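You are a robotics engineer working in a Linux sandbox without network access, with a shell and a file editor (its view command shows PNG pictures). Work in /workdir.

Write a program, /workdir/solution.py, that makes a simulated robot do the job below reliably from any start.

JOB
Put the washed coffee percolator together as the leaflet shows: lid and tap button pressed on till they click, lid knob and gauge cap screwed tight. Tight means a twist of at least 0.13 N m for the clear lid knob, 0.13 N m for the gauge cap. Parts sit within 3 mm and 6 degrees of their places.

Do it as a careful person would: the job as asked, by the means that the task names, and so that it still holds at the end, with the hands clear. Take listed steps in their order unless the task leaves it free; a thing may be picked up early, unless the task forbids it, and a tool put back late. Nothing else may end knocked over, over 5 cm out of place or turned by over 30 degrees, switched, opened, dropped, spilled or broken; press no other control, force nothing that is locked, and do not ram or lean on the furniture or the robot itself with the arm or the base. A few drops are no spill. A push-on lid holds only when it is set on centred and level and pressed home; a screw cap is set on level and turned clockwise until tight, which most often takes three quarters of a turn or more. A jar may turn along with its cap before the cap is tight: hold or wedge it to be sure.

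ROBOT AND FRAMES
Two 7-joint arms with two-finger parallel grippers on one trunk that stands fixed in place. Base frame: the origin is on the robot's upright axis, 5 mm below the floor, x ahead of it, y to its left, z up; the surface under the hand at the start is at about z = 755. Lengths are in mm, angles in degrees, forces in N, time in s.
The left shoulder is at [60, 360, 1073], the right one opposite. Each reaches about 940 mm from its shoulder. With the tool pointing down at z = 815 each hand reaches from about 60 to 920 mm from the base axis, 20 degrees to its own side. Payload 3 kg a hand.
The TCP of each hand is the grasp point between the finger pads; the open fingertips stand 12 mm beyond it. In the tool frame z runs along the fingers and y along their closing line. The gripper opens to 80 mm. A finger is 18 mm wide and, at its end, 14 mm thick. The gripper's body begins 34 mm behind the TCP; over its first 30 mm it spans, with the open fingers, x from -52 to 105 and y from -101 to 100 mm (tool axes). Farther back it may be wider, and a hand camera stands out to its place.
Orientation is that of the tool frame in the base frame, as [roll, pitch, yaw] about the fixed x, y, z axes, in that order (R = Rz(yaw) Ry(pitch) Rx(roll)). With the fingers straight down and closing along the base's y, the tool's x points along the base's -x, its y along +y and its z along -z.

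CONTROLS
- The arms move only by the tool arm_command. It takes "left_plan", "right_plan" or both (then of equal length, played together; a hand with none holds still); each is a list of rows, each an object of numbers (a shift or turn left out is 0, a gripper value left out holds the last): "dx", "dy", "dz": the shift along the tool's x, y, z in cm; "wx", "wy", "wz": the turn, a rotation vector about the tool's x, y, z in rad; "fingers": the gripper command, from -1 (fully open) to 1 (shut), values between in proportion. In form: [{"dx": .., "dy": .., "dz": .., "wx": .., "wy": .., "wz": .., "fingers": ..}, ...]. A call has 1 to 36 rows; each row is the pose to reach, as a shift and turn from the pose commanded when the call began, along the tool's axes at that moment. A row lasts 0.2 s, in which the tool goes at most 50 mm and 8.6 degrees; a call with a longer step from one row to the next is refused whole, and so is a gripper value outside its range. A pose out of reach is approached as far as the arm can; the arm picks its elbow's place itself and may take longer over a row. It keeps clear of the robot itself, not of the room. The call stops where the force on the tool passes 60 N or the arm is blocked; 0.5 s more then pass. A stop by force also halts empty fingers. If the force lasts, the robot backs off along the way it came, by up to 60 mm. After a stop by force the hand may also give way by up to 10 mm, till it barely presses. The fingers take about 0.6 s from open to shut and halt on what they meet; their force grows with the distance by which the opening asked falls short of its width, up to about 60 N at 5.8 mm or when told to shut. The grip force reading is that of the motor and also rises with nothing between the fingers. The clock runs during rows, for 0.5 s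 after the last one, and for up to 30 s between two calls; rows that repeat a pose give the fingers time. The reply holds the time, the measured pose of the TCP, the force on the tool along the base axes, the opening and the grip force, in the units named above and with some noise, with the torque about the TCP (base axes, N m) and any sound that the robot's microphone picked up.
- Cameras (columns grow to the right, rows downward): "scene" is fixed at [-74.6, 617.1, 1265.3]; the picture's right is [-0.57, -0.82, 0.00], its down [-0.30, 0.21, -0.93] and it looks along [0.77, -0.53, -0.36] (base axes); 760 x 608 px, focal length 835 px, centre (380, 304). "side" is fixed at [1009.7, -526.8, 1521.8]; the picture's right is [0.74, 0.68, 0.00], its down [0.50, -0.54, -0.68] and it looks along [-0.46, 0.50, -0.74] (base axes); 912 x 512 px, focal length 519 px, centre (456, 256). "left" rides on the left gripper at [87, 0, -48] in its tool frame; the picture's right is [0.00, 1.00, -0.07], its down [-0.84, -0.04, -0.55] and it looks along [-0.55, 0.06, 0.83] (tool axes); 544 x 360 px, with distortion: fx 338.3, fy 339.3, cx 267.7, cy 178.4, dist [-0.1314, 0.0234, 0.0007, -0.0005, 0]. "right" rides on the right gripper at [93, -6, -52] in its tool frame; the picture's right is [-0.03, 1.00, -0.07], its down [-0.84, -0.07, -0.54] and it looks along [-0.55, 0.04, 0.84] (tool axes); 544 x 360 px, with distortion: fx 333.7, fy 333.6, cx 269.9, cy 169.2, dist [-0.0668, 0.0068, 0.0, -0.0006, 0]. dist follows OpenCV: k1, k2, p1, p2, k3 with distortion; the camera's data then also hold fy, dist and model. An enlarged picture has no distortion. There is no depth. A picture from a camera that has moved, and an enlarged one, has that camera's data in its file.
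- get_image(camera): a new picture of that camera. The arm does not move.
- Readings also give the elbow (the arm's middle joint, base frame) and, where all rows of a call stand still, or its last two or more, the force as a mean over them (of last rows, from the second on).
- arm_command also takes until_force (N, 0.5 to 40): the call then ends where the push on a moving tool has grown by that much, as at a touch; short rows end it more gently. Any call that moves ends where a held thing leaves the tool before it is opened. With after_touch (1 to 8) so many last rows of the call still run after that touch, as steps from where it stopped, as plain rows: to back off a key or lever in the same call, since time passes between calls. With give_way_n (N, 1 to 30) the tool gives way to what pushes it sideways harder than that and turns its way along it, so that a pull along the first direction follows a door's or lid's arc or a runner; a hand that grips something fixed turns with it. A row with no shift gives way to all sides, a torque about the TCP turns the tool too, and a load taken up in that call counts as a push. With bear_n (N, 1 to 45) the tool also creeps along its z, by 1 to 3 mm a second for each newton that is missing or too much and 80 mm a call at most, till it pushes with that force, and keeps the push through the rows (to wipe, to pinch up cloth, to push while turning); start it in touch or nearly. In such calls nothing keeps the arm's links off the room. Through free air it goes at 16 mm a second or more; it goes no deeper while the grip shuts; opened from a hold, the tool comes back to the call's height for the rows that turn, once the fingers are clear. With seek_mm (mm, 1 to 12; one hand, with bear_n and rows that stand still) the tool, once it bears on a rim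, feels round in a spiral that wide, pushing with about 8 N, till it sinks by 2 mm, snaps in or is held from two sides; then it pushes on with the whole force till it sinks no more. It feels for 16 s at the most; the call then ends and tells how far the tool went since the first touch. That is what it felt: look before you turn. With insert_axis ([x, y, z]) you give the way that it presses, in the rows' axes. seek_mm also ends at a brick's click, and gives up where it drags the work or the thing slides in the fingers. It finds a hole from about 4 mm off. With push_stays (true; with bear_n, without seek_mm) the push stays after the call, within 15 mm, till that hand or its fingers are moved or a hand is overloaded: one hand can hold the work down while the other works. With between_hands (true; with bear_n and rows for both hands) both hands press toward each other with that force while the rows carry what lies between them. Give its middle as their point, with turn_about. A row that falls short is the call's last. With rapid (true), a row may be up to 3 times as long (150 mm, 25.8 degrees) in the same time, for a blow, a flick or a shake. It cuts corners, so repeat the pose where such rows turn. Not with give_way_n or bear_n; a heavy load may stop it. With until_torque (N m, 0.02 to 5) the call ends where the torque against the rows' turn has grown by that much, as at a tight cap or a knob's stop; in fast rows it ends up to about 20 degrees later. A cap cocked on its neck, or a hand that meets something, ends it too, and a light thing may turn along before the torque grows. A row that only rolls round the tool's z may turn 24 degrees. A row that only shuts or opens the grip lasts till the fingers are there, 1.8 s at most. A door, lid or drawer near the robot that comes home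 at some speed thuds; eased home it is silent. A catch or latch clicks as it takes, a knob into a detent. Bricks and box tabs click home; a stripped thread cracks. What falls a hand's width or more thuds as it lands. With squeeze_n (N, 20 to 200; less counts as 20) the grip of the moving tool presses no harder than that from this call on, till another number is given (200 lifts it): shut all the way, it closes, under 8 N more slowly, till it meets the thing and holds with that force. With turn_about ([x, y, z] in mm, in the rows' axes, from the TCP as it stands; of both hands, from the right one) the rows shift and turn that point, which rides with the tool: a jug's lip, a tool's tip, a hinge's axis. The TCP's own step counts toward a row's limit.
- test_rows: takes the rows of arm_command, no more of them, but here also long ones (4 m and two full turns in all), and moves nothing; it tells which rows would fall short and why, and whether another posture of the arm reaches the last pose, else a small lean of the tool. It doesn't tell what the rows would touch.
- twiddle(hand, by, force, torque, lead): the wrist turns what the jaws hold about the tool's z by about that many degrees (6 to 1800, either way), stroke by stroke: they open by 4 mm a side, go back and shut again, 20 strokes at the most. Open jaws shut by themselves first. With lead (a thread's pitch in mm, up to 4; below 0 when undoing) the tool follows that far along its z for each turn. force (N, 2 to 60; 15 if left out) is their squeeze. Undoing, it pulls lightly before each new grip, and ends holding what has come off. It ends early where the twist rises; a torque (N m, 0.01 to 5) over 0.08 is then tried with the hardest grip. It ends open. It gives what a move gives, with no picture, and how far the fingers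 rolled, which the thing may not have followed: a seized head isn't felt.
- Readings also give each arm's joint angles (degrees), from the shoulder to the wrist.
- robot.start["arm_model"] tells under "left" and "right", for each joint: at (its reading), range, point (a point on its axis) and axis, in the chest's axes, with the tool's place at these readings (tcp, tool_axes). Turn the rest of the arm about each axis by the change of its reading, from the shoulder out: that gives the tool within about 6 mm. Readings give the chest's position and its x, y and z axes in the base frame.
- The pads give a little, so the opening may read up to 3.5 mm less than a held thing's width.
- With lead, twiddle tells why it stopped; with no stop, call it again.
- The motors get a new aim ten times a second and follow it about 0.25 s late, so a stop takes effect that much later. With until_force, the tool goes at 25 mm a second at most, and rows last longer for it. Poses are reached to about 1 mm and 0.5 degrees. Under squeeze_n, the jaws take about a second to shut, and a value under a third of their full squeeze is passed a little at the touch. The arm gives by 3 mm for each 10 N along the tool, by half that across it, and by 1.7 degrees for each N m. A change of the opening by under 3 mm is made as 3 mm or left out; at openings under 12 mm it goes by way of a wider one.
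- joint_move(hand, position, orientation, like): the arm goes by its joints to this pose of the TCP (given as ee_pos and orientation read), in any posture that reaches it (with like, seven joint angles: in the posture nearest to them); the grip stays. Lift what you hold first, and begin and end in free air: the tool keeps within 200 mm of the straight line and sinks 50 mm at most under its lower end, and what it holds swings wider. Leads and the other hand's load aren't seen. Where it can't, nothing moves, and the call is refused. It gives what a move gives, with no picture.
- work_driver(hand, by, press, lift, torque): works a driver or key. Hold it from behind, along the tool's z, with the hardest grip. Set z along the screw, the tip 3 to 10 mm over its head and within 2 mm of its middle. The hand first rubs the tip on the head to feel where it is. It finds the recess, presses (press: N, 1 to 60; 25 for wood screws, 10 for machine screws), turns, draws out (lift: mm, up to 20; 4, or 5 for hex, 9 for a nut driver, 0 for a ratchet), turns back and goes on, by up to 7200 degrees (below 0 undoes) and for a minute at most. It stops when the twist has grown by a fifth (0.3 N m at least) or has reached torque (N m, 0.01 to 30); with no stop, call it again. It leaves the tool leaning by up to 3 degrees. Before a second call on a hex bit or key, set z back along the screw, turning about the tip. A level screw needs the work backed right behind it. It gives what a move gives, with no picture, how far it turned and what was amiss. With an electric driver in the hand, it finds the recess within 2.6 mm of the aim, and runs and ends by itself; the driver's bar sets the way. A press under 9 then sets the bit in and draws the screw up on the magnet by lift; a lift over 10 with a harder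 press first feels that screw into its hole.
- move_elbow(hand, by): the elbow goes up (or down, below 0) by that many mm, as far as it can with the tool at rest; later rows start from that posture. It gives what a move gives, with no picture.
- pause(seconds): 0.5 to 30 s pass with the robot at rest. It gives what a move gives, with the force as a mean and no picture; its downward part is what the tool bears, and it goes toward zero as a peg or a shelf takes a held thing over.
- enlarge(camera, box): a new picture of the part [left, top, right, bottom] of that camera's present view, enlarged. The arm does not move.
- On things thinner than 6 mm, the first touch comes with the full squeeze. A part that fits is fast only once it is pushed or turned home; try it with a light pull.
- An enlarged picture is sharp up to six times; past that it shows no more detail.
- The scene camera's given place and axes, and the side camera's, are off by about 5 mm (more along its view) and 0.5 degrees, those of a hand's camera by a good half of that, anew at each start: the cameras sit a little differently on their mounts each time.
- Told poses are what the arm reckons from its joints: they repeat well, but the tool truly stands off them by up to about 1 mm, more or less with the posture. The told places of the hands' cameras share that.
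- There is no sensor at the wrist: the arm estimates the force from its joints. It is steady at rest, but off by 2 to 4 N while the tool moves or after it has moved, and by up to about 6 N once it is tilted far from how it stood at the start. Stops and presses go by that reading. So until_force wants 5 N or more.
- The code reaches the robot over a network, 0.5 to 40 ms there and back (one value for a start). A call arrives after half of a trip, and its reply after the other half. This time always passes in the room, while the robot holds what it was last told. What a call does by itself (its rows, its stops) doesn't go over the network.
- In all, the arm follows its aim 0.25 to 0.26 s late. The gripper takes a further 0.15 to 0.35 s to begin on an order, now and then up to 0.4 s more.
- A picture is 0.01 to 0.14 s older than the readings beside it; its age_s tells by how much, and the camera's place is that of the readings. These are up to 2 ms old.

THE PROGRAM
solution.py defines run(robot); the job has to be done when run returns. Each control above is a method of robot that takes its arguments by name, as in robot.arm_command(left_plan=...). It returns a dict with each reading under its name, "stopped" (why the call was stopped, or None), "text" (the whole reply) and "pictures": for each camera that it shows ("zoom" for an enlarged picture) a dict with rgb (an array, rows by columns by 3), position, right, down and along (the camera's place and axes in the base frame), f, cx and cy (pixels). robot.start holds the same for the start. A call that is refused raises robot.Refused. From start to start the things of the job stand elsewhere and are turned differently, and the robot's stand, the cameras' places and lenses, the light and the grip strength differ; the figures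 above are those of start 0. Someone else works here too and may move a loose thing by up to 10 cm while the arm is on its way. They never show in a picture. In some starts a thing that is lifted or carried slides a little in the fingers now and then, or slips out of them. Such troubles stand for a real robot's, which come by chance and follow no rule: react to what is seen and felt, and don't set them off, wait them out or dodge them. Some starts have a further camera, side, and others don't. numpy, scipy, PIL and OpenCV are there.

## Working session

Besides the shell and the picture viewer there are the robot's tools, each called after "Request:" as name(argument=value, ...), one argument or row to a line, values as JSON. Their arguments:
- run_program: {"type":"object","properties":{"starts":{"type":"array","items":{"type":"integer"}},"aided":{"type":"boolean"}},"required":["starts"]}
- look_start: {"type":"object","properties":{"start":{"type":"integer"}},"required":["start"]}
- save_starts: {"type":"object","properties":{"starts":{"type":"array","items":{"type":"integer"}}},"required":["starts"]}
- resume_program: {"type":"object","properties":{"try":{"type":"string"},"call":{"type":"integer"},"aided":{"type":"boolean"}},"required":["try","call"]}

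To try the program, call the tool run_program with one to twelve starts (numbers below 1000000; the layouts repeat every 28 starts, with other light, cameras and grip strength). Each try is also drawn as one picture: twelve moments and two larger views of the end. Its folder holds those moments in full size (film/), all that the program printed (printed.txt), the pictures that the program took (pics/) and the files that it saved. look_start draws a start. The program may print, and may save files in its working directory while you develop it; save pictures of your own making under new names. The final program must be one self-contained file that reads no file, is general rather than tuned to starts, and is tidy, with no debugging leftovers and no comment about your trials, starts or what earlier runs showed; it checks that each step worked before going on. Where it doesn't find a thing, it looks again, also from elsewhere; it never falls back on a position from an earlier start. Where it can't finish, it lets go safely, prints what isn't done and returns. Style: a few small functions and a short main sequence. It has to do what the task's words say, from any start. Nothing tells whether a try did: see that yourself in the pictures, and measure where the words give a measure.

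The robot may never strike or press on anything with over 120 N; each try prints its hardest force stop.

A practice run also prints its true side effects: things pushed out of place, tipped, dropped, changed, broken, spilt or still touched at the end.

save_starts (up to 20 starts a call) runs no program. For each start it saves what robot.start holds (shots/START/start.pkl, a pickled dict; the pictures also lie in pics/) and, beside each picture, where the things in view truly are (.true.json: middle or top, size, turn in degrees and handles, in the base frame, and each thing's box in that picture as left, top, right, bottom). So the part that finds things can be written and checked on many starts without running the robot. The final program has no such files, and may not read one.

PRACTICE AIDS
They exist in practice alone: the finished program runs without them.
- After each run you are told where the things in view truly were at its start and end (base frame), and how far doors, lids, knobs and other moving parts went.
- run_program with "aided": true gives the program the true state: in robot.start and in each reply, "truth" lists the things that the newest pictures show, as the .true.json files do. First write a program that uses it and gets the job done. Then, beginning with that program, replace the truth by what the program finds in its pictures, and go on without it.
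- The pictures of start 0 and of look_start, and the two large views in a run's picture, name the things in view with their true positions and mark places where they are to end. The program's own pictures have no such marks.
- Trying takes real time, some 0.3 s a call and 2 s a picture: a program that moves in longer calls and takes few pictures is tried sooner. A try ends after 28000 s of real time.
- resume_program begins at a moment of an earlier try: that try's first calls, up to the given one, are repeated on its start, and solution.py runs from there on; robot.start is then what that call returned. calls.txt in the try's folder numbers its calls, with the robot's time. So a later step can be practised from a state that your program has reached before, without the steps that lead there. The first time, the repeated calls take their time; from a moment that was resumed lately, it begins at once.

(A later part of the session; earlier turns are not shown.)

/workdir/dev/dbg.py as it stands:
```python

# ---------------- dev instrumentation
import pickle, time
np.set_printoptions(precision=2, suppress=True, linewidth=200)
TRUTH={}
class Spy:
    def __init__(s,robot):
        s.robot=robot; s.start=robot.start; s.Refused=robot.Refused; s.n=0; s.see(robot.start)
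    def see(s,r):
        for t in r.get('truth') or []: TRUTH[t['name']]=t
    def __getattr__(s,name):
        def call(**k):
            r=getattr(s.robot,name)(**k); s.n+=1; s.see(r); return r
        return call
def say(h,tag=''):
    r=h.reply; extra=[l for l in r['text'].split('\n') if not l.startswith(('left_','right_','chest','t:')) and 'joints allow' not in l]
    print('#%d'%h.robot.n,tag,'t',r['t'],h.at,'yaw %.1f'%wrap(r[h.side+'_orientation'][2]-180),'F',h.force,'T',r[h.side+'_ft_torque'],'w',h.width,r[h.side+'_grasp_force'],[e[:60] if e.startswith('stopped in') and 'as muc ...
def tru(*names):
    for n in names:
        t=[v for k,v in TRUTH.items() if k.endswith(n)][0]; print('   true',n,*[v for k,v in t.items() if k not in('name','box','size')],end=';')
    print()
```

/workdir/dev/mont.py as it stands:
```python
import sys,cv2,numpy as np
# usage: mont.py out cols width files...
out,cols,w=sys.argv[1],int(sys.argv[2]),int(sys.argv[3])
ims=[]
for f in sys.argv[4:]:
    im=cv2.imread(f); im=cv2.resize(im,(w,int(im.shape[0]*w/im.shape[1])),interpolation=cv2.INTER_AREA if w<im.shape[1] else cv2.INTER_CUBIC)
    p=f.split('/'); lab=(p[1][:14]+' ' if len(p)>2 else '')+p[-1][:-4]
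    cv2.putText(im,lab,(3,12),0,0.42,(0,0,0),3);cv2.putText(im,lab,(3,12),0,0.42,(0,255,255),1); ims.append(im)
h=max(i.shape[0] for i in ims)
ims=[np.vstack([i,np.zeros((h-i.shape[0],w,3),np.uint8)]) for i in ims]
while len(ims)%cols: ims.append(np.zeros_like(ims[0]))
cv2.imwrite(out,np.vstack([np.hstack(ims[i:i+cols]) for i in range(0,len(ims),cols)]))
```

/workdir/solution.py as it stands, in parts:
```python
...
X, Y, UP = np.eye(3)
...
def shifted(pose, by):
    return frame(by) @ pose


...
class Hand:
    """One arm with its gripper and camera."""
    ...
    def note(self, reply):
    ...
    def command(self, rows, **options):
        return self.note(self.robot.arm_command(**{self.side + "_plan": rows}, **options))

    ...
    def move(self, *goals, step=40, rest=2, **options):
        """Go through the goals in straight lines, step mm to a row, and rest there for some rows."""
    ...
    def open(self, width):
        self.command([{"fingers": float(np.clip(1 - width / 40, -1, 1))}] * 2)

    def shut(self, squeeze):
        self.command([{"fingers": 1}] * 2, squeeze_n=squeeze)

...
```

```bash
cd /workdir; cat runs/009_start11/printed.txt | grep -v -e STATE -e dict_keys -e lifted| sed "s/'stops so far[^']*',\?//" | cut -c1-400 | head -126
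```

```text
right [578.22 115.93 756.79] 0.9627337167593014 [-0.54  2.02 -3.85] [ 0.07 -0.16  0.24] [0.8  0.74 0.72 0.71 0.69]
left [578.43 116.24 756.53] 0.9621923603484359 [-0.52  0.63  0.13] [ 0.03 -0.17 -0.44] [0.74 0.72 0.8  0.61 0.62]
pump stem [672.66 370.56 761.74] [0.64 0.56] [672.0, 370.0, 840.0] [762.0, 917.0]
#31 gripped t 43.6 [672.7 370.7 907. ] yaw -0.2 F [-0.3  0.1  0.8] T [-0.05, 0.09, 0.09] w 9.4 25.1 
   inhand [ -0.22   0.36 145.26] [ -0.04  -0.11 144.06] [ 0.01  0.   -0.96] [0.72]
#39 above t 54.0 [577.6 116.4 955.9] yaw -0.2 F [-0.2  0.4 -1.3] T [-0.1, -0.02, -0.03] w 9.4 24.8 
#40 down t 55.7 [578.2 116.2 944.5] yaw 0.2 F [-0.1  0.3  0.8] T [-0.11, -0.01, 0.21] w 9.1 25.5 ['stopped in row 6 (left hand): the force on the tool changed ']
   base z [ 0.78  0.61 44.4 ]
   true pump stem [577.0, 116.0, 877.0] 105.0 0 [800.0, 955.0];   true stem [577.0, 116.0, 877.0] 105.0 0 [800.0, 955.0];
basket spring [446.53 337.94 760.2 ] [0.57 0.47] [445.0, 337.0, 772.0] [762.0, 781.0]
#54 gripped t 72.2 [449.2 337.5 783.1] yaw -0.5 F [-0.2 -1.6  8.4] T [-0.28, -0.1, 0.15] w 15.3 29.8 []
   inhand [ 2.79  0.78 22.88] [ 1.62  1.2  21.72] [ 0.09 -0.02 -0.96] [0.45]
#62 above t 81.6 [581.7 115.4 978. ] yaw -0.2 F [-0.1  0.5  1.8] T [-0.02, -0.04, -0.02] w 15.3 29.9 []
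#63 down t 84.5 [580.8 115.7 939.2] yaw 0.4 F [-0.3  0.4 -0.2] T [-0.14, -0.05, 0.09] w 15.3 30.0 []
   base z [ -0.44   0.23 166.08]
   true basket spring [578.0, 116.0, 877.0] -136.0 0 [867.0, 886.0];   true stem [577.0, 116.0, 877.0] 105.0 0 [800.0, 955.0];
brass collar [528.36 479.17 761.05] [0.76 0.53] [528.0, 479.0, 767.0] [762.0, 772.0]
#77 gripped t 101.4 [528.2 479.4 774.3] yaw 0.3 F [-0.2 -0.2  5.8] T [0.04, -0.04, 0.05] w 24.7 28.6 []
   inhand [-0.16 -0.23 13.25] [ 0.36  0.51 12.51] [-0.    0.   -0.96] [0.69]
#85 above t 111.6 [578.  116.6 968.2] yaw 0.0 F [-0.9  0.7 -0.3] T [-0.23, -0.18, -0.01] w 24.7 28.2 []
#86 down t 114.3 [578.6 116.6 932.4] yaw 0.0 F [ 0.7 -0.1  0.5] T [-0.12, -0.04, 0.02] w 24.7 28.3 []
   base z [  0.44   0.09 169.02]
   true brass collar [578.0, 116.0, 891.0] 43.0 0 [886.0, 895.0];   true stem [577.0, 116.0, 877.0] 105.0 0 [800.0, 955.0];
coffee basket [543.46 373.55 762.19] [0.74 0.61] [543.0, 373.0, 783.0] [762.0, 803.0]
#98 gripped t 129.0 [543.6 373.4 802.7] yaw 0.3 F [-0.7  0.5 -0.1] T [-0.12, -0.11, 0.05] w 15.9 29.8 []
   inhand [ 0.21  0.3  40.51] [ 0.89  0.36 40.29] [-0.01  0.01 -0.96] [0.64]
#106 above t 138.4 [579.1 116.6 994.4] yaw 0.4 F [ 0.6  0.1 -1.7] T [-0.12, -0.04, -0.01] w 15.3 28.0 []
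#107 down t 142.4 [579.2 115.6 935.7] yaw 0.1 F [-0.2 -0.2  1.1] T [-0.13, -0.02, 0.09] w 15.3 28.1 [ 'stopped in row 17 (left hand): the force on the tool changed']
   base z [  0.51  -0.43 144.12]
   true coffee basket [578.0, 116.0, 916.0] -67.0 0 [895.0, 936.0];   true stem [578.0, 116.0, 877.0] 105.0 0 [800.0, 955.0];
spreader plate [672.11 453.66 761.13] [0.77 0.06] [672.0, 453.0, 771.0] [762.0, 779.0]
#121 gripped t 159.9 [671.2 454.2 777.8] yaw 0.1 F [ 0.7 -0.5 -0.8] T [0.01, 0.01, 0.0] w 0.0 28.7 []
   inhand [-0.94 -0.51 16.67] [-0.2  -0.12 17.18] [-0.   -0.   -0.96] [0.12]
#129 above t 170.1 [577.5 116.7 971.8] yaw -0.3 F [-0.7  1.3 -0.2] T [-0.1, -0.04, 0.09] w 0.0 28.1 []
#130 down t 171.3 [577.6 117.2 967.1] yaw -0.3 F [0.3 0.  0.2] T [0.04, -0.01, 0.09] w 0.0 28.6 [ 'stopped in row 4 (left hand): the force on the tool changed ']
   base z [  0.12   0.47 201.52]
   true spreader plate [588.0, 450.0, 771.0] 24.0 0 [762.0, 779.0];   true stem [578.0, 116.0, 877.0] 105.0 0 [800.0, 955.0];
percolator lid [710.32 -74.5  761.82] [0.58 0.51] [710.0, -74.0, 777.0] [762.0, 793.0]
#143 gripped t 188.6 [710.5 -74.3 785.6] yaw -0.2 F [ 0.6 -0.1  2. ] T [0.12, 0.06, -0.11] w 38.5 37.1 []
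   inhand [ 0.06 -0.28 23.78] [ 0.52 -0.26 23.76] [-0.02  0.01 -0.96] [0.43]
#151 above t 198.0 [578.1 115.6 986.4] yaw 0.2 F [ 1.4 -0.6 -0.6] T [0.04, 0.18, 0.1] w 38.5 37.2 []
#152 down t 200.3 [578.9 116.7 975.4] yaw 0.2 F [ 0.2 -1.5  3.8] T [0.04, 0.45, 0.01] w 38.5 36.8 []
   base z [  0.57   0.6  202.37]
#153 press t 201.7 [579.  116.8 975.4] yaw 0.2 F [-0.7 -2.5  7.3] T [0.03, 0.48, 0.03] w 38.5 36.6 []
#154 press t 203.0 [579.  116.8 975.4] yaw 0.2 F [-1.5 -3.4 10.7] T [0.01, 0.47, 0.02] w 38.5 37.2 []
#155 press t 204.3 [579.1 116.8 975.3] yaw 0.2 F [-2.2 -4.2 14.1] T [-0.04, 0.46, 0.01] w 38.2 37.1 []
#156 press t 205.4 [579.3 116.9 975.2] yaw 0.1 F [-2.8 -4.9 17.3] T [-0.06, 0.44, -0.02] w 38.2 37.1 []
#157 press t 206.5 [579.4 117.1 975. ] yaw 0.1 F [-2.2 -6.1 20.4] T [-0.16, 0.47, 0.07] w 38.2 36.9 []
#158 press t 207.8 [579.2 117.2 975.2] yaw 0.1 F [-2.7 -6.6 24.5] T [-0.18, 0.46, 0.0] w 38.2 36.5 []
#159 press t 209.1 [579.1 117.2 975.1] yaw 0.1 F [-1.6 -5.7 25.7] T [-0.16, 0.48, 0.02] w 38.2 37.1 []
#160 press t 210.2 [579.2 116.8 974. ] yaw 0.1 F [-3.7 -5.3 27.9] T [-0.36, 0.37, -0.08] w 38.2 36.0 ['heard: snap', ]
   true percolator lid [578.0, 117.0, 966.0] 102.0 0 [950.0, 982.0];   true percolator [554.0, 116.0, 857.0] -89.0 0 [757.0, 958.0];
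clear lid knob [ 603.78 -111.6   762.74] [0.48 0.42] [604.0, -112.0, 776.0] [762.0, 790.0]
#173 gripped t 226.5 [ 603.2 -111.3  777.4] yaw -19.8 F [ 1.1 -1.   1.2] T [0.09, 0.34, -0.11] w 34.3 27.8 []
   inhand [-0.7   0.02 14.66] [ 1.66  0.13 14.63] [-0.05 -0.01 -0.96] [0.28]
#181 above t 235.9 [ 577.7  115.6 1007.6] yaw -0.2 F [1.2 1.1 0.6] T [-0.03, 0.25, -0.03] w 34.3 26.9 []
#182 down t 237.7 [ 577.8  115.9 1001. ] yaw -0.2 F [ 1.2 -1.   1.9] T [0.16, 0.28, -0.03] w 34.3 27.3 [ 'stopped in row 6 (right hand): the force on the tool changed']
   base z [  0.21   0.02 238.43]
   true knob [579.0, 116.0, 995.0] -168.0 0 [981.0, 1009.0];
#184 twiddle t 252.0 [ 578.5  115.4 1000.3] yaw -30.2 F [2.6 0.5 1. ] T [0.09, 0.43, 0.0] w 52.5 0.1 [ 'fingers rolled: 90.0', 'strokes: 2']
   true knob [579.0, 115.0, 994.0] 102.0 0 [980.0, 1008.0];   true percolator lid [579.0, 115.0, 966.0] 101.0 0 [950.0, 982.0];   true percolator [554.0, 115.0, 857.0] -90.0 0 [757.0, 958.0];
#185 twiddle t 266.9 [578.2 115.5 999.3] yaw -60.3 F [1.5 0.5 0. ] T [0.01, 0.3, -0.2] w 53.6 0.0 [ 'fingers rolled: 90.0', 'strokes: 2']
   true knob [579.0, 115.0, 994.0] 12.0 0 [980.0, 1008.0];   true percolator lid [579.0, 115.0, 966.0] 101.0 0 [950.0, 982.0];   true percolator [554.0, 115.0, 857.0] -90.0 0 [757.0, 958.0];
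#186 twiddle t 289.9 [578.3 114.9 998.4] yaw -30.4 F [ 1.8  0.4 -0.3] T [-0.02, 0.24, -0.09] w 52.8 0.0 [ 'fingers rolled: 90.0', 'strokes: 2']
   true knob [579.0, 115.0, 993.0] -78.0 0 [979.0, 1007.0];   true percolator lid [579.0, 115.0, 966.0] 101.0 0 [950.0, 982.0];   true percolator [554.0, 115.0, 857.0] -90.0 0 [757.0, 958.0];
#187 twiddle t 304.6 [578.4 114.9 997.7] yaw -60.6 F [1.1 0.  0.3] T [0.0, 0.18, -0.05] w 53.6 0.1 [ 'fingers rolled: 90.0', 'strokes: 2']
   true knob [579.0, 115.0, 992.0] -168.0 0 [978.0, 1006.0];   true percolator lid [579.0, 115.0, 966.0] 101.0 0 [950.0, 982.0];   true percolator [554.0, 115.0, 857.0] -90.0 0 [757.0, 958.0];
#188 twiddle t 328.1 [578.8 114.8 996.9] yaw -30.5 F [1.7 1.6 1.3] T [-0.05, 0.12, -0.14] w 52.5 0.1 [ 'fingers rolled: 90.0', 'strokes: 2']
   true knob [579.0, 115.0, 992.0] 102.0 0 [978.0, 1006.0];   true percolator lid [579.0, 115.0, 966.0] 101.0 0 [950.0, 982.0];   true percolator [554.0, 115.0, 857.0] -90.0 0 [757.0, 958.0];
#189 twiddle t 343.1 [579.1 114.2 996.2] yaw -60.5 F [1.1 0.2 0.8] T [0.01, 0.28, -0.22] w 53.6 0.0 [ 'fingers rolled: 90.0', 'strokes: 2']
   true knob [579.0, 115.0, 991.0] 12.0 0 [977.0, 1005.0];   true percolator lid [579.0, 115.0, 966.0] 101.0 0 [950.0, 982.0];   true percolator [554.0, 115.0, 857.0] -90.0 0 [757.0, 958.0];
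gauge tube [ 656.79 -200.47  762.27] [0.59 0.58] [657.0, -200.0, 825.0] [762.0, 889.0]
#202 gripped t 359.9 [ 657.  -199.8  883.7] yaw 0.0 F [ 0.2 -0.4  0.8] T [0.16, 0.11, -0.11] w 10.4 20.4 []
site [510.54  51.03 756.79] [509.37  51.21 756.92] [0.36 0.66]
   inhand [  0.21  -0.89 121.43] [ -0.72  -0.61 122.28] [ 0.   -0.   -0.96] [0.75]
#213 above t 373.6 [ 509.1   52.1 1056.6] yaw 44.1 F [ 0.6 -0.4  0.9] T [-0.08, 0.18, -0.11] w 10.4 20.0 []
#215 down t 379.4 [509.1  51.8 941.3] yaw 43.5 F [ 2.  -1.1  1.6] T [0.15, 0.24, -0.06] w 10.4 19.7 [ 'stopped in row 26 (right hand): the force on the tool change']
   base z [ 0.2  -0.21 65.38]
   true tube [509.0, 51.0, 883.0] -174.0 0 [819.0, 946.0];
#217  t 381.8 [508.7  52.3 976.4] yaw 43.5 F [ 0.5 -0.1  0.5] T [0.09, 0.0, -0.16] w 23.4 0.0 []
   true tube [509.0, 51.0, 878.0] -174.0 0 [815.0, 942.0];
#220 push t 385.9 [508.7  51.8 954.2] yaw 43.5 F [0.4 1.  2.1] T [0.02, 0.2, 0.05] w 0.0 0.2 [ 'stopped in row 10 (right hand): the force on the tool change']
   true tube [509.0, 51.0, 878.0] -174.0 0 [815.0, 942.0];
gauge cap [ 563.92 -212.45  762.26] [0.67 0.64] [564.0, -212.0, 775.0] [762.0, 788.0]
#231 gripped t 399.8 [ 563.7 -212.2  784.4] yaw 0.0 F [ 0.3 -0.2  0.3] T [-0.04, 0.15, -0.16] w 25.0 28.9 []
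   inhand [-0.11 -0.36 22.14] [-0.56 -0.11 22.4 ] [-0.    0.   -0.96] [0.45]
#239 above t 410.4 [509.1  51.1 972.1] yaw 68.7 F [ 2.2 -0.1  1.8] T [0.12, 0.36, -0.05] w 25.0 28.2 []
#240 down t 412.8 [509.   50.8 950.3] yaw 68.7 F [ 0.8 -0.1 -0.1] T [0.13, 0.15, 0.2] w 24.7 28.6 [ 'stopped in row 9 (right hand): the force on the tool changed']
   base z [  0.14  -0.47 177.87]
   true cap [509.0, 51.0, 940.0] -5.0 0 [927.0, 953.0];
#242 twiddle t 418.5 [508.5  51.  950. ] yaw 18.9 F [ 1.7 -0.5  0.1] T [0.06, 0.18, 0.0] w 39.0 0.0 [ 'fingers rolled: 50.0', 'strokes: 1']
   true cap [509.0, 51.0, 940.0] -55.0 0 [927.0, 953.0];   true percolator [554.0, 114.0, 857.0] -90.0 0 [757.0, 958.0];
#243 twiddle t 425.1 [509.2  51.6 950.1] yaw -31.1 F [0.9 0.  0. ] T [0.11, 0.15, -0.07] w 39.0 0.1 [ 'fingers rolled: 50.0', 'strokes: 1']
   true cap [512.0, 58.0, 940.0] -108.0 0 [927.0, 953.0];   true percolator [583.0, 89.0, 857.0] -121.0 0 [757.0, 958.0];
#244 twiddle t 446.8 [509.1  51.5 950.4] yaw -30.8 F [ 1.  -0.5  0.4] T [0.19, 0.15, -0.09] w 39.5 0.1 [ 'fingers rolled: 50.0', 'strokes: 2']
   true cap [513.0, 49.0, 940.0] -156.0 0 [927.0, 953.0];   true percolator [589.0, 64.0, 857.0] -134.0 0 [757.0, 958.0];
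#245 twiddle t 466.9 [509.1  52.9 950.6] yaw -62.3 F [-1.   1.2  1.3] T [0.17, 0.05, -0.12] w 39.5 0.0 [ 'fingers rolled: 19.0', 'strokes: 2', 'stopped: the twist at the wrist rose to the torque asked for']
   true cap [514.0, 53.0, 940.0] 171.0 0 [926.0, 953.0];   true percolator [591.0, 48.0, 857.0] -149.0 0 [757.0, 958.0];
#246 twiddle t 480.7 [509.5  52.8 950.2] yaw -51.4 F [ 0.2 -1.   1.6] T [0.07, 0.32, -0.11] w 40.3 0.1 [ 'fingers rolled: 50.0', 'strokes: 1']
   true cap [512.0, 50.0, 939.0] 120.0 0 [926.0, 952.0];   true percolator [590.0, 47.0, 857.0] -147.0 0 [757.0, 958.0];
#247 twiddle t 494.6 [509.4  53.  950.2] yaw -46.5 F [ 0.9 -1.2  0.1] T [0.17, 0.25, -0.23] w 39.5 0.1 [ 'fingers rolled: 50.0', 'strokes: 1']
   true cap [512.0, 51.0, 939.0] 68.0 0 [926.0, 952.0];   true percolator [589.0, 48.0, 857.0] -147.0 0 [757.0, 958.0];
#248 twiddle t 508.4 [509.7  53.2 949.8] yaw -41.6 F [ 1.7 -0.4 -0.4] T [0.15, 0.41, 0.01] w 39.5 0.2 [ 'fingers rolled: 50.0', 'strokes: 1']
   true cap [511.0, 52.0, 939.0] 17.0 0 [926.0, 952.0];   true percolator [589.0, 48.0, 857.0] -148.0 0 [757.0, 958.0];
#249 twiddle t 521.9 [509.9  53.1 949.7] yaw -46.7 F [ 1.3 -0.5  0.3] T [0.09, 0.22, 0.09] w 40.0 0.0 [ 'fingers rolled: 50.0', 'strokes: 1']
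   true cap [511.0, 52.0, 938.0] -33.0 0 [925.0, 952.0];   true percolator [589.0, 48.0, 857.0] -148.0 0 [757.0, 958.0];
#250 twiddle t 535.4 [509.4  52.4 949.4] yaw -41.6 F [ 0.2 -0.9  1.2] T [0.21, 0.14, -0.14] w 39.0 0.1 [ 'fingers rolled: 50.0', 'strokes: 1']
   true cap [510.0, 52.0, 938.0] -85.0 0 [925.0, 951.0];   true percolator [587.0, 48.0, 857.0] -148.0 0 [757.0, 958.0];
tap button [ 548.66 -178.03  762.22] [0.81 0.66] [549.0, -178.0, 772.0] [762.0, 783.0]
#263 gripped t 550.2 [ 548.3 -178.1  779.4] yaw 0.0 F [1.  1.2 1. ] T [0.05, 0.4, -0.03] w 23.4 37.1 []
site [469.44 114.03 756.79] [469.59 114.21 756.47] [0.09 0.08]
   inhand [ 5.57  0.09 16.26] [ 5.14 -0.43 16.45] [-0.32 -0.   -0.91] [0.47]
#272 above t 561.6 [469.5 114.2 860.4] yaw 1.1 F [0.9 1.4 0.1] T [0.11, 0.2, -0.13] w 23.4 37.2 []
#273 down t 564.5 [469.  113.6 841.2] yaw 1.3 F [ 1.3  1.3 -0.6] T [0.05, 0.29, -0.16] w 23.4 37.3 []
   base z [-0.27 -0.61 70.16]
   true button [469.0, 114.0, 834.0] -95.0 0 [823.0, 845.0];
#275 press t 565.6 [469.1 113.4 839.9] yaw 1.3 F [ 1.   1.2 -0.9] T [0.07, 0.21, -0.19] w 23.4 37.3 []
   true button [469.0, 114.0, 833.0] -95.0 0 [822.0, 843.0];   true percolator [587.0, 48.0, 857.0] -148.0 0 [757.0, 958.0];
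#276 press t 566.7 [469.1 113.5 838.4] yaw 1.3 F [1.  1.2 0.3] T [0.14, 0.18, -0.1] w 23.4 36.8 []
   true button [469.0, 113.0, 831.0] -95.0 0 [820.0, 842.0];   true percolator [587.0, 48.0, 857.0] -148.0 0 [757.0, 958.0];
#277 press t 567.8 [469.1 113.6 836.3] yaw 1.3 F [ 0.8 -0.3  0.5] T [0.16, 0.29, 0.03] w 23.4 37.2 []
   true button [469.0, 113.0, 829.0] -95.0 0 [818.0, 840.0];   true percolator [587.0, 48.0, 857.0] -148.0 0 [757.0, 958.0];
#278 press t 568.9 [469.1 113.6 835.1] yaw 1.3 F [0.8 0.5 0.3] T [0.2, 0.28, -0.02] w 23.4 37.1 []
   true button [469.0, 113.0, 828.0] -95.0 0 [817.0, 839.0];   true percolator [587.0, 48.0, 857.0] -148.0 0 [757.0, 958.0];
#279 press t 570.0 [469.  113.3 833.7] yaw 1.3 F [0.8 0.8 0.4] T [0.01, 0.44, -0.13] w 23.4 36.6 []
   true button [469.0, 113.0, 827.0] -95.0 0 [816.0, 837.0];   true percolator [587.0, 48.0, 857.0] -148.0 0 [757.0, 958.0];
```

```bash
cd /workdir; python3 dev/mont.py dev/m.png 4 440 $(ls runs/009_start11/pics/*zoom.png | sed -n '27,28p;37,39p;45,46p;50p')
(echo -n "STATE="; grep STATE runs/009_start11/printed.txt | cut -c7-) > dev/state11.py
cat > dev/e5.py <<'E'
def roll(h,by,dz=0,rate=22,**k):
    n=int(abs(by)/rate)+1
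    return h.command([dict(wz=float(np.radians(by)*i/n),dz=dz/10*i/n) for i in range(1,n+1)],**k)
def run(robot):
    robot=Spy(robot); r=robot.pause(seconds=.5); robot.start=dict(r,pictures={s:robot.get_image(camera=s)['pictures'][s] for s in('left','right')})
    L,h=Hand(robot,'left'),Hand(robot,'right'); pot=np.array(STATE['potR']); L.mount=np.array(STATE['L']); h.mount=np.array(STATE['R'])
    say(h); h.shut(20)
    try: roll(h,80,.6,until_torque=.15)
    except robot.Refused as e: print(e); roll(h,80,0,until_torque=.15)
    say(h,'roll'); tru('knob')
    for i in range(9):
        h.open(46); roll(h,-160); say(h,'back'); h.shut(20)
        for k in range(2):
            roll(h,80,0,**(dict(until_torque=.15) if i<3 else {})); say(h,'roll'); tru('knob','percolator')
            if abs(TRUTH['coffee percolator']['yaw']+90)>5: break
        else: continue
        break
    for k in range(3): roll(h,10,rate=5); say(h,'drag'); tru('knob','percolator')
    for k in range(3): roll(h,-10,rate=5); say(h,'undrag'); tru('knob','percolator')
    h.note(robot.pause(seconds=1)); say(h,'rest')
    h.move(shifted(h.pose,UP*8),step=3); h.note(robot.pause(seconds=1)); say(h,'lift'); tru('knob','percolator')
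    for k in range(2): roll(h,10,rate=5); say(h,'air')
    for k in range(2): roll(h,-10,rate=5); say(h,'unair')
    h.move(shifted(h.pose,-UP*8),step=3); say(h,'down')
E
cat src/[a-d]_*.py dev/dbg.py dev/state11.py dev/e5.py > solution.py
```

```text
(no output)
```

Request:
resume_program(
  try="009_start11",
  call=182,
  aided=true,
)

```text
start 11: the program ran to its end; ended at 293 s after 38 calls; force stops 1, the hardest at 60 N; side effects: perk dome is still touched; perk dome was turned back after it was tightened; picture: runs/010_start11/film.png
truly, at the start (base frame, mm): coffee percolator middle [553.0, 116.0, 857.0], turned -89.0 degrees; pump stem middle [672.0, 370.0, 840.0], turned 105.0 degrees; basket spring middle [445.0, 337.0, 772.0], turned -139.0 degrees; brass collar middle [525.0, 476.0, 767.0], turned 44.0 degrees; coffee basket middle [542.0, 370.0, 783.0], turned -61.0 degrees; spreader plate middle [669.0, 452.0, 771.0], turned 25.0 degrees; gauge tube middle [657.0, -200.0, 825.0], turned 142.0 degrees; percolator lid middle [710.0, -74.0, 777.0], turned 100.0 degrees; clear lid knob middle [604.0, -112.0, 776.0], turned 175.0 degrees; gauge cap middle [564.0, -212.0, 775.0], turned -80.0 degrees; tap button middle [544.0, -152.0, 772.0], turned -99.0 degrees; green parts tray middle [672.0, -126.0, 769.0], turned -69.0 degrees; green parts tray middle [585.0, 423.0, 764.0], turned -93.0 degrees; coffee percolator leaflet middle [848.0, 161.0, 1044.0], turned -84.0 degrees
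truly, at the end (base frame, mm): coffee percolator middle [556.0, 120.0, 859.0], turned -97.0 degrees; pump stem middle [580.0, 117.0, 879.0], turned 97.0 degrees; basket spring middle [580.0, 117.0, 878.0], turned -144.0 degrees; brass collar middle [579.0, 117.0, 892.0], turned 35.0 degrees; coffee basket middle [580.0, 117.0, 917.0], turned -75.0 degrees; spreader plate middle [588.0, 450.0, 771.0], turned 24.0 degrees; gauge tube middle [657.0, -200.0, 825.0], turned 142.0 degrees; percolator lid middle [580.0, 116.0, 968.0], turned 94.0 degrees; clear lid knob middle [580.0, 116.0, 992.0], turned -43.0 degrees; gauge cap middle [564.0, -212.0, 775.0], turned -80.0 degrees; tap button middle [544.0, -152.0, 772.0], turned -99.0 degrees; coffee percolator leaflet middle [848.0, 161.0, 1044.0], turned -84.0 degrees; green parts tray middle [587.0, 425.0, 764.0], turned -94.0 degrees; green parts tray middle [672.0, -126.0, 769.0], turned -69.0 degrees
truly, parts that move: mash mill crank turns from 0 (shut) to 360 (open) degrees: -0 at the start, -0 to -0 on the way, -0 at the end
857.0] -97.0 0 [757.0, 958.0];
#26 drag t 277.9 [578.8 115.5 999.8] yaw 25.6 F [ 1.8  0.1 -2.7] T [0.1, 0.25, -0.07] w 34.6 18.2 ['stops so far: 1, the hardest at 60 N']
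   true knob [580.0, 116.0, 990.0] -63.0 0 [976.0, 1004.0];   true percolator [556.0, 119.0, 857.0] -97.0 0 [757.0, 958.0];
#27 drag t 279.0 [578.8 115.5 999.7] yaw 15.6 F [ 1.1 -0.6 -1.8] T [0.21, 0.19, -0.23] w 34.6 17.4 ['stops so far: 1, the hardest at 60 N']
   true knob [580.0, 116.0, 990.0] -73.0 0 [976.0, 1004.0];   true percolator [556.0, 119.0, 857.0] -98.0 0 [757.0, 958.0];
#28 undrag t 280.1 [578.9 115.3 999.8] yaw 25.7 F [ 0.   0.3 -2.2] T [0.08, 0.18, -0.12] w 34.6 18.2 ['stops so far: 1, the hardest at 60 N']
   true knob [580.0, 116.0, 990.0] -63.0 0 [976.0, 1004.0];   true percolator [556.0, 119.0, 857.0] -98.0 0 [757.0, 958.0];
#29 undrag t 281.2 [ 578.8  115.2 1000. ] yaw 35.8 F [ 0.8 -0.2 -2.4] T [0.1, 0.25, -0.16] w 34.6 17.8 ['stops so far: 1, the hardest at 60 N']
   true knob [580.0, 116.0, 991.0] -53.0 0 [976.0, 1005.0];   true percolator [556.0, 119.0, 857.0] -98.0 0 [757.0, 958.0];
#30 undrag t 282.3 [578.2 115.2 999.9] yaw 45.9 F [ 1.6  0.1 -2.6] T [0.06, 0.16, -0.22] w 34.6 17.7 ['stops so far: 1, the hardest at 60 N']
   true knob [579.0, 116.0, 991.0] -43.0 0 [977.0, 1005.0];   true percolator [555.0, 119.0, 857.0] -96.0 0 [757.0, 958.0];
#31 rest t 283.8 [578.2 115.2 999.9] yaw 45.8 F [ 1.5  0.2 -2.4] T [0.08, 0.16, -0.21] w 34.6 17.3 ['stops so far: 1, the hardest at 60 N']
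#33 lift t 286.9 [ 578.8  115.2 1009.6] yaw 45.8 F [  1.   -0.1 -11.2] T [0.26, 0.38, -0.02] w 34.6 17.8 ['stops so far: 1, the hardest at 60 N']
   true knob [580.0, 116.0, 1000.0] -43.0 0 [986.0, 1014.0];   true percolator [556.0, 119.0, 867.0] -96.0 0 [766.0, 968.0];
#34 air t 288.0 [ 578.7  115.1 1009.7] yaw 35.6 F [  1.1   0.  -12.1] T [0.16, 0.18, -0.02] w 34.6 17.6 ['stops so far: 1, the hardest at 60 N']
#35 air t 289.1 [ 578.   114.6 1009.5] yaw 25.9 F [  1.   -1.  -11.4] T [0.15, 0.17, -0.08] w 34.6 17.7 ['stops so far: 1, the hardest at 60 N']
#36 unair t 290.3 [ 578.2  115.  1009.3] yaw 35.6 F [  1.3   0.  -10.3] T [0.08, 0.25, -0.09] w 34.6 17.4 ['stops so far: 1, the hardest at 60 N']
#37 unair t 291.4 [ 578.2  114.6 1009.5] yaw 45.6 F [  0.6   0.3 -10.1] T [0.05, 0.09, -0.16] w 34.6 17.5 ['stops so far: 1, the hardest at 60 N']
#38 down t 292.9 [ 578.6  115.1 1001.4] yaw 45.6 F [  0.9  -0.1 -10.4] T [-0.05, 0.16, -0.04] w 34.6 17.7 ['stops so far: 1, the hardest at 60 N']
```

View /workdir/dev/m.png

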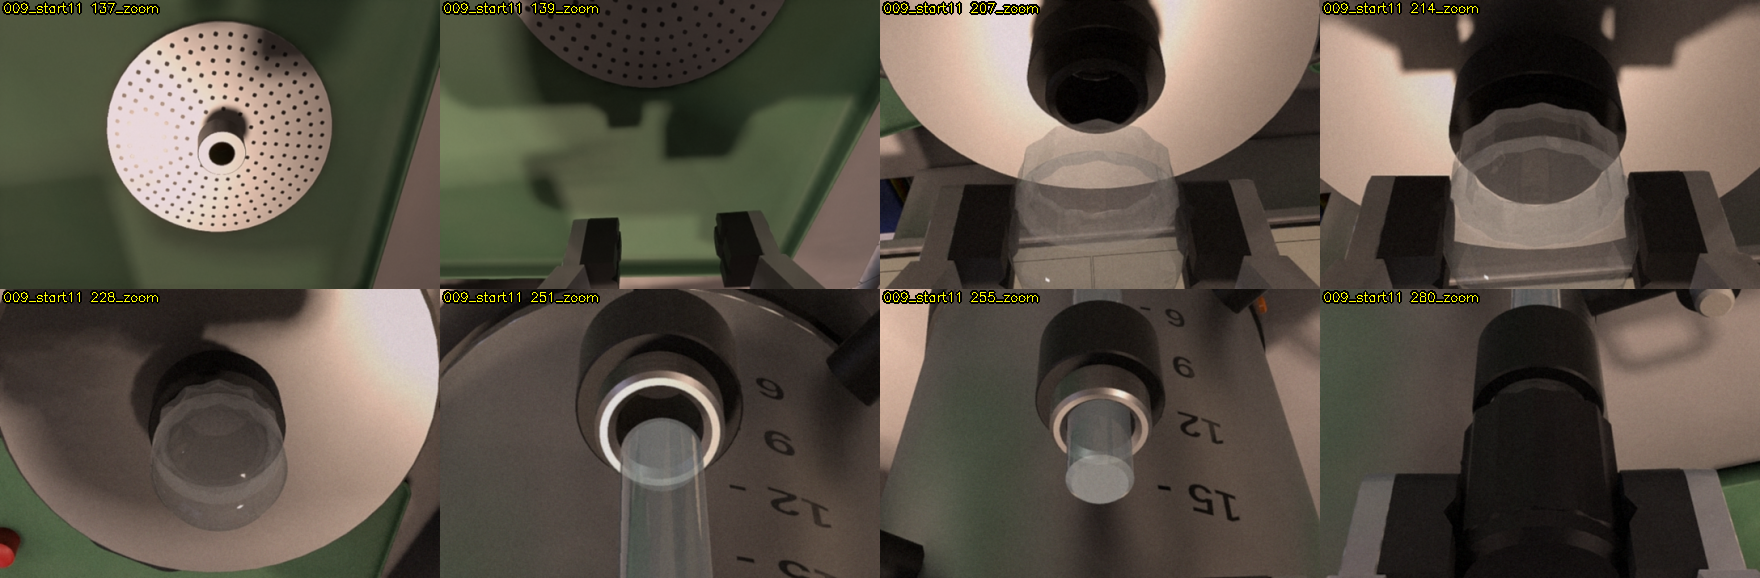

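```bash
cd /workdir; ls; ls src dev runs; cat src/a_geo.py src/b_shapes.py
```

```text
dev
pics
runs
shots
solution.py
src
start0
dev:
cal0.py
dbg.py
e1.py
e2.py
e3.py
e4.py
e5.py
leaf.py
lib0.py
m.png
m0.png
m1.png
mont.py
mount24.pkl
prof.py
prof2.py
state11.py
t1.py
tab.py
truth.py
vis0.py

runs:
003_start1
004_start24
005_start24
006_start24
007_start24
008_start25
009_start11
010_start11

src:
a_geo.py
b_shapes.py
c_vis.py
d_hand.py
"""Put a coffee percolator together.

Every part is a solid of revolution, so it is found by laying its outline on the edges in the
hand cameras' pictures. Lengths are in mm, for a percolator of nominal size; angles in degrees.
"""
import cv2
import numpy as np
from scipy.spatial.transform import Rotation

X, Y, UP = np.eye(3)
norm = np.linalg.norm
inv = np.linalg.inv


class Trouble(Exception):
    """A step did not work."""


# ------------------------------------------------------------------ geometry

def unit(v):
    return v / (norm(v, axis=-1, keepdims=True) + 1e-12)


def turn(vector):
    return Rotation.from_rotvec(vector, degrees=True).as_matrix()


def heading(angle):
    return turn(angle * UP) @ X


def bearing(v):
    return np.degrees(np.arctan2(v[1], v[0]))


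def wrap(angle):
    return (angle + 180) % 360 - 180


def frame(at=(0, 0, 0), axes=np.eye(3)):
    pose = np.eye(4)
    pose[:3, :3], pose[:3, 3] = axes, at
    return pose


def apply(pose, points):
    return points @ pose[:3, :3].T + pose[:3, 3]


def shifted(pose, by):
    return frame(by) @ pose


def tilt(pose):
    return np.degrees(np.arccos(np.clip(unit(pose[:3, 2])[2], -1, 1)))


def attitude(yaw, lean=0):
    """Tool axes: fingers down, swung by lean away from the camera's side, then turned by yaw."""
    return turn(yaw * UP) @ turn(-lean * Y) @ np.diag([-1., 1, -1])


class Shape:
    """A solid of revolution: its (radius, height) profile, and the corners that show as rings.

    lit marks rings whose inside is brighter (1) or darker (-1) than their outside.
    """

    def __init__(self, profile, rings, lit=None, clear=False):
        self.profile, self.rings, self.lit = np.array(profile, float), rings, lit or {}
        self.radius, self.height = self.profile.max(0)
        self.low = self.profile[:, 1].min()
        self.solid = np.zeros((int(8 * (self.height - self.low)) + 34, int(8 * self.radius) + 18), np.uint8)
        if not clear:
            cv2.fillPoly(self.solid, [np.int32(8 * (self.profile - [0, self.low - 2]) + .5)], 1)
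            self.solid = cv2.erode(self.solid, np.ones((3, 3)))

    def inside(self, points):
        row = np.clip(8 * (points[..., 2] - self.low + 2) + .5, 0, self.solid.shape[0] - 1)
        col = np.clip(8 * np.hypot(points[..., 0], points[..., 1]) + .5, 0, self.solid.shape[1] - 1)
        return self.solid[row.astype(int), col.astype(int)] > 0

    def outline(self, eye, step):
        """The edges seen from eye, about step apart, as rows of point, tangent and lit."""
        facing, off, rows = np.arctan2(eye[1], eye[0]), np.hypot(*eye[:2]) + 1e-6, []

        def add(r, z, a, tangent, lit=0):
            rows.append(np.column_stack(np.broadcast_arrays(r * np.cos(a), r * np.sin(a), z, *tangent, lit)))

        for i in self.rings:
            r, z = self.profile[i]
            a = facing + np.linspace(0, 2 * np.pi, int(np.clip(6.3 * r / step, 8, 90)), endpoint=False)
            add(r, z, a, (-np.sin(a), np.cos(a), 0), self.lit.get(i, 0))
        for (r0, z0), (r1, z1) in zip(self.profile, self.profile[1:]):
            slope = (r1 - r0) / max(z1 - z0, 1e-6)
            cosine = (r0 + slope * (eye[2] - z0)) / off
            if z1 - z0 > 2.5 and abs(cosine) < 1:
                n = int(np.clip((z1 - z0) * off / norm(eye) / step, 1, 40))
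                z = z0 + (z1 - z0) * (np.arange(n) + .5) / n
                for a in facing + np.arccos(cosine) * np.array([-1, 1]):
                    add(r0 + slope * (z - z0), z, a, (slope * np.cos(a), slope * np.sin(a), 1))
        rows = np.vstack(rows)
        depth = np.arange(.7, np.hypot(2 * self.radius, self.height - self.low), .8)[:, None]
        return rows[~self.inside(rows[:, None, :3] + unit(eye - rows[:, None, :3]) * depth).any(1)]


RIM = Shape([(67.9, 208.6), (65.3, 208.6)], [0, 1], {0: 1, 1: -1})
GAUGE = Shape([(0, 153.7), (12.5, 153.7), (12.5, 171.3), (9.6, 171.3), (9.6, 178.1), (8.8, 179), (6.5, 177.6),
               (6.5, 155), (0, 155)], [1, 2, 3, 4, 6])
TAP = Shape([(0, 28), (5.5, 28), (11.6, 44), (11.6, 73.7), (6.8, 73.7), (6.8, 82), (5.4, 83.5), (0, 83.5)],
            [1, 3, 4, 5, 6])
STEM = Shape([(0, 0), (17.5, 0), (19.4, 1.4), (19.4, 7.3), (4.9, 15.1), (4.9, 63.7), (9.7, 67.5), (9.7, 69.5),
              (4.9, 69.5), (4.9, 158.8), (2.8, 160.9), (0, 160.9)], [2, 3, 4, 6, 7, 8, 9, 10])
SPRING = Shape([(0, 0), (8.4, 0.5), (8.4, 18.6), (6.8, 18.6), (6.8, 1), (0, 1)], [1, 2, 3])
COLLAR = Shape([(0, 0), (13.5, 0), (13.4, 9.6), (6.5, 9.6), (5.6, 8.6), (5.6, .5), (0, .5)], [1, 2, 3, 4])
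BASKET = Shape([(0, 0), (50.5, .5), (50.5, 41.6), (48, 41.6), (48, 2.8), (8.6, 2.8), (8.6, 42), (5.7, 42),
                (5.7, 3), (0, 3)], [1, 2, 3, 5, 6, 7])
SPREADER = Shape([(0, 0), (52.3, 0), (52.3, 2.8), (10.5, 2.8), (10.5, 17.4), (5.7, 17.4), (5.7, 1), (0, 1)],
                 [1, 2, 3, 4, 5])
LID = Shape([(0, 0), (64.8, 0), (64.8, 3.8), (70.8, 3.8), (70.8, 6.8), (20.3, 11.4), (20.3, 25), (14.5, 25),
             (14.5, 32), (11.6, 32.7), (11.6, 20), (0, 20)], [3, 4, 5, 6, 7, 8, 9])
KNOB = Shape([(0, 0), (18.1, 0), (18.3, 8.5), (18.5, 17.9), (15.9, 23.8), (9, 28.2), (0, 29.3)], [1, 2, 3])
TUBE = Shape([(0, 0), (5.8, 0), (5.8, 131), (4.8, 132), (0, 132)], [1, 2, 3])
CAP = Shape([(0, 0), (13.4, 0), (13.4, 23.3), (13.1, 25.6), (11.7, 27.1), (0, 27.1)], [1, 3, 4])
BUTTON = Shape([(0, 0), (12.6, 0), (12.6, 19.4), (0, 22.3)], [1, 2])
```

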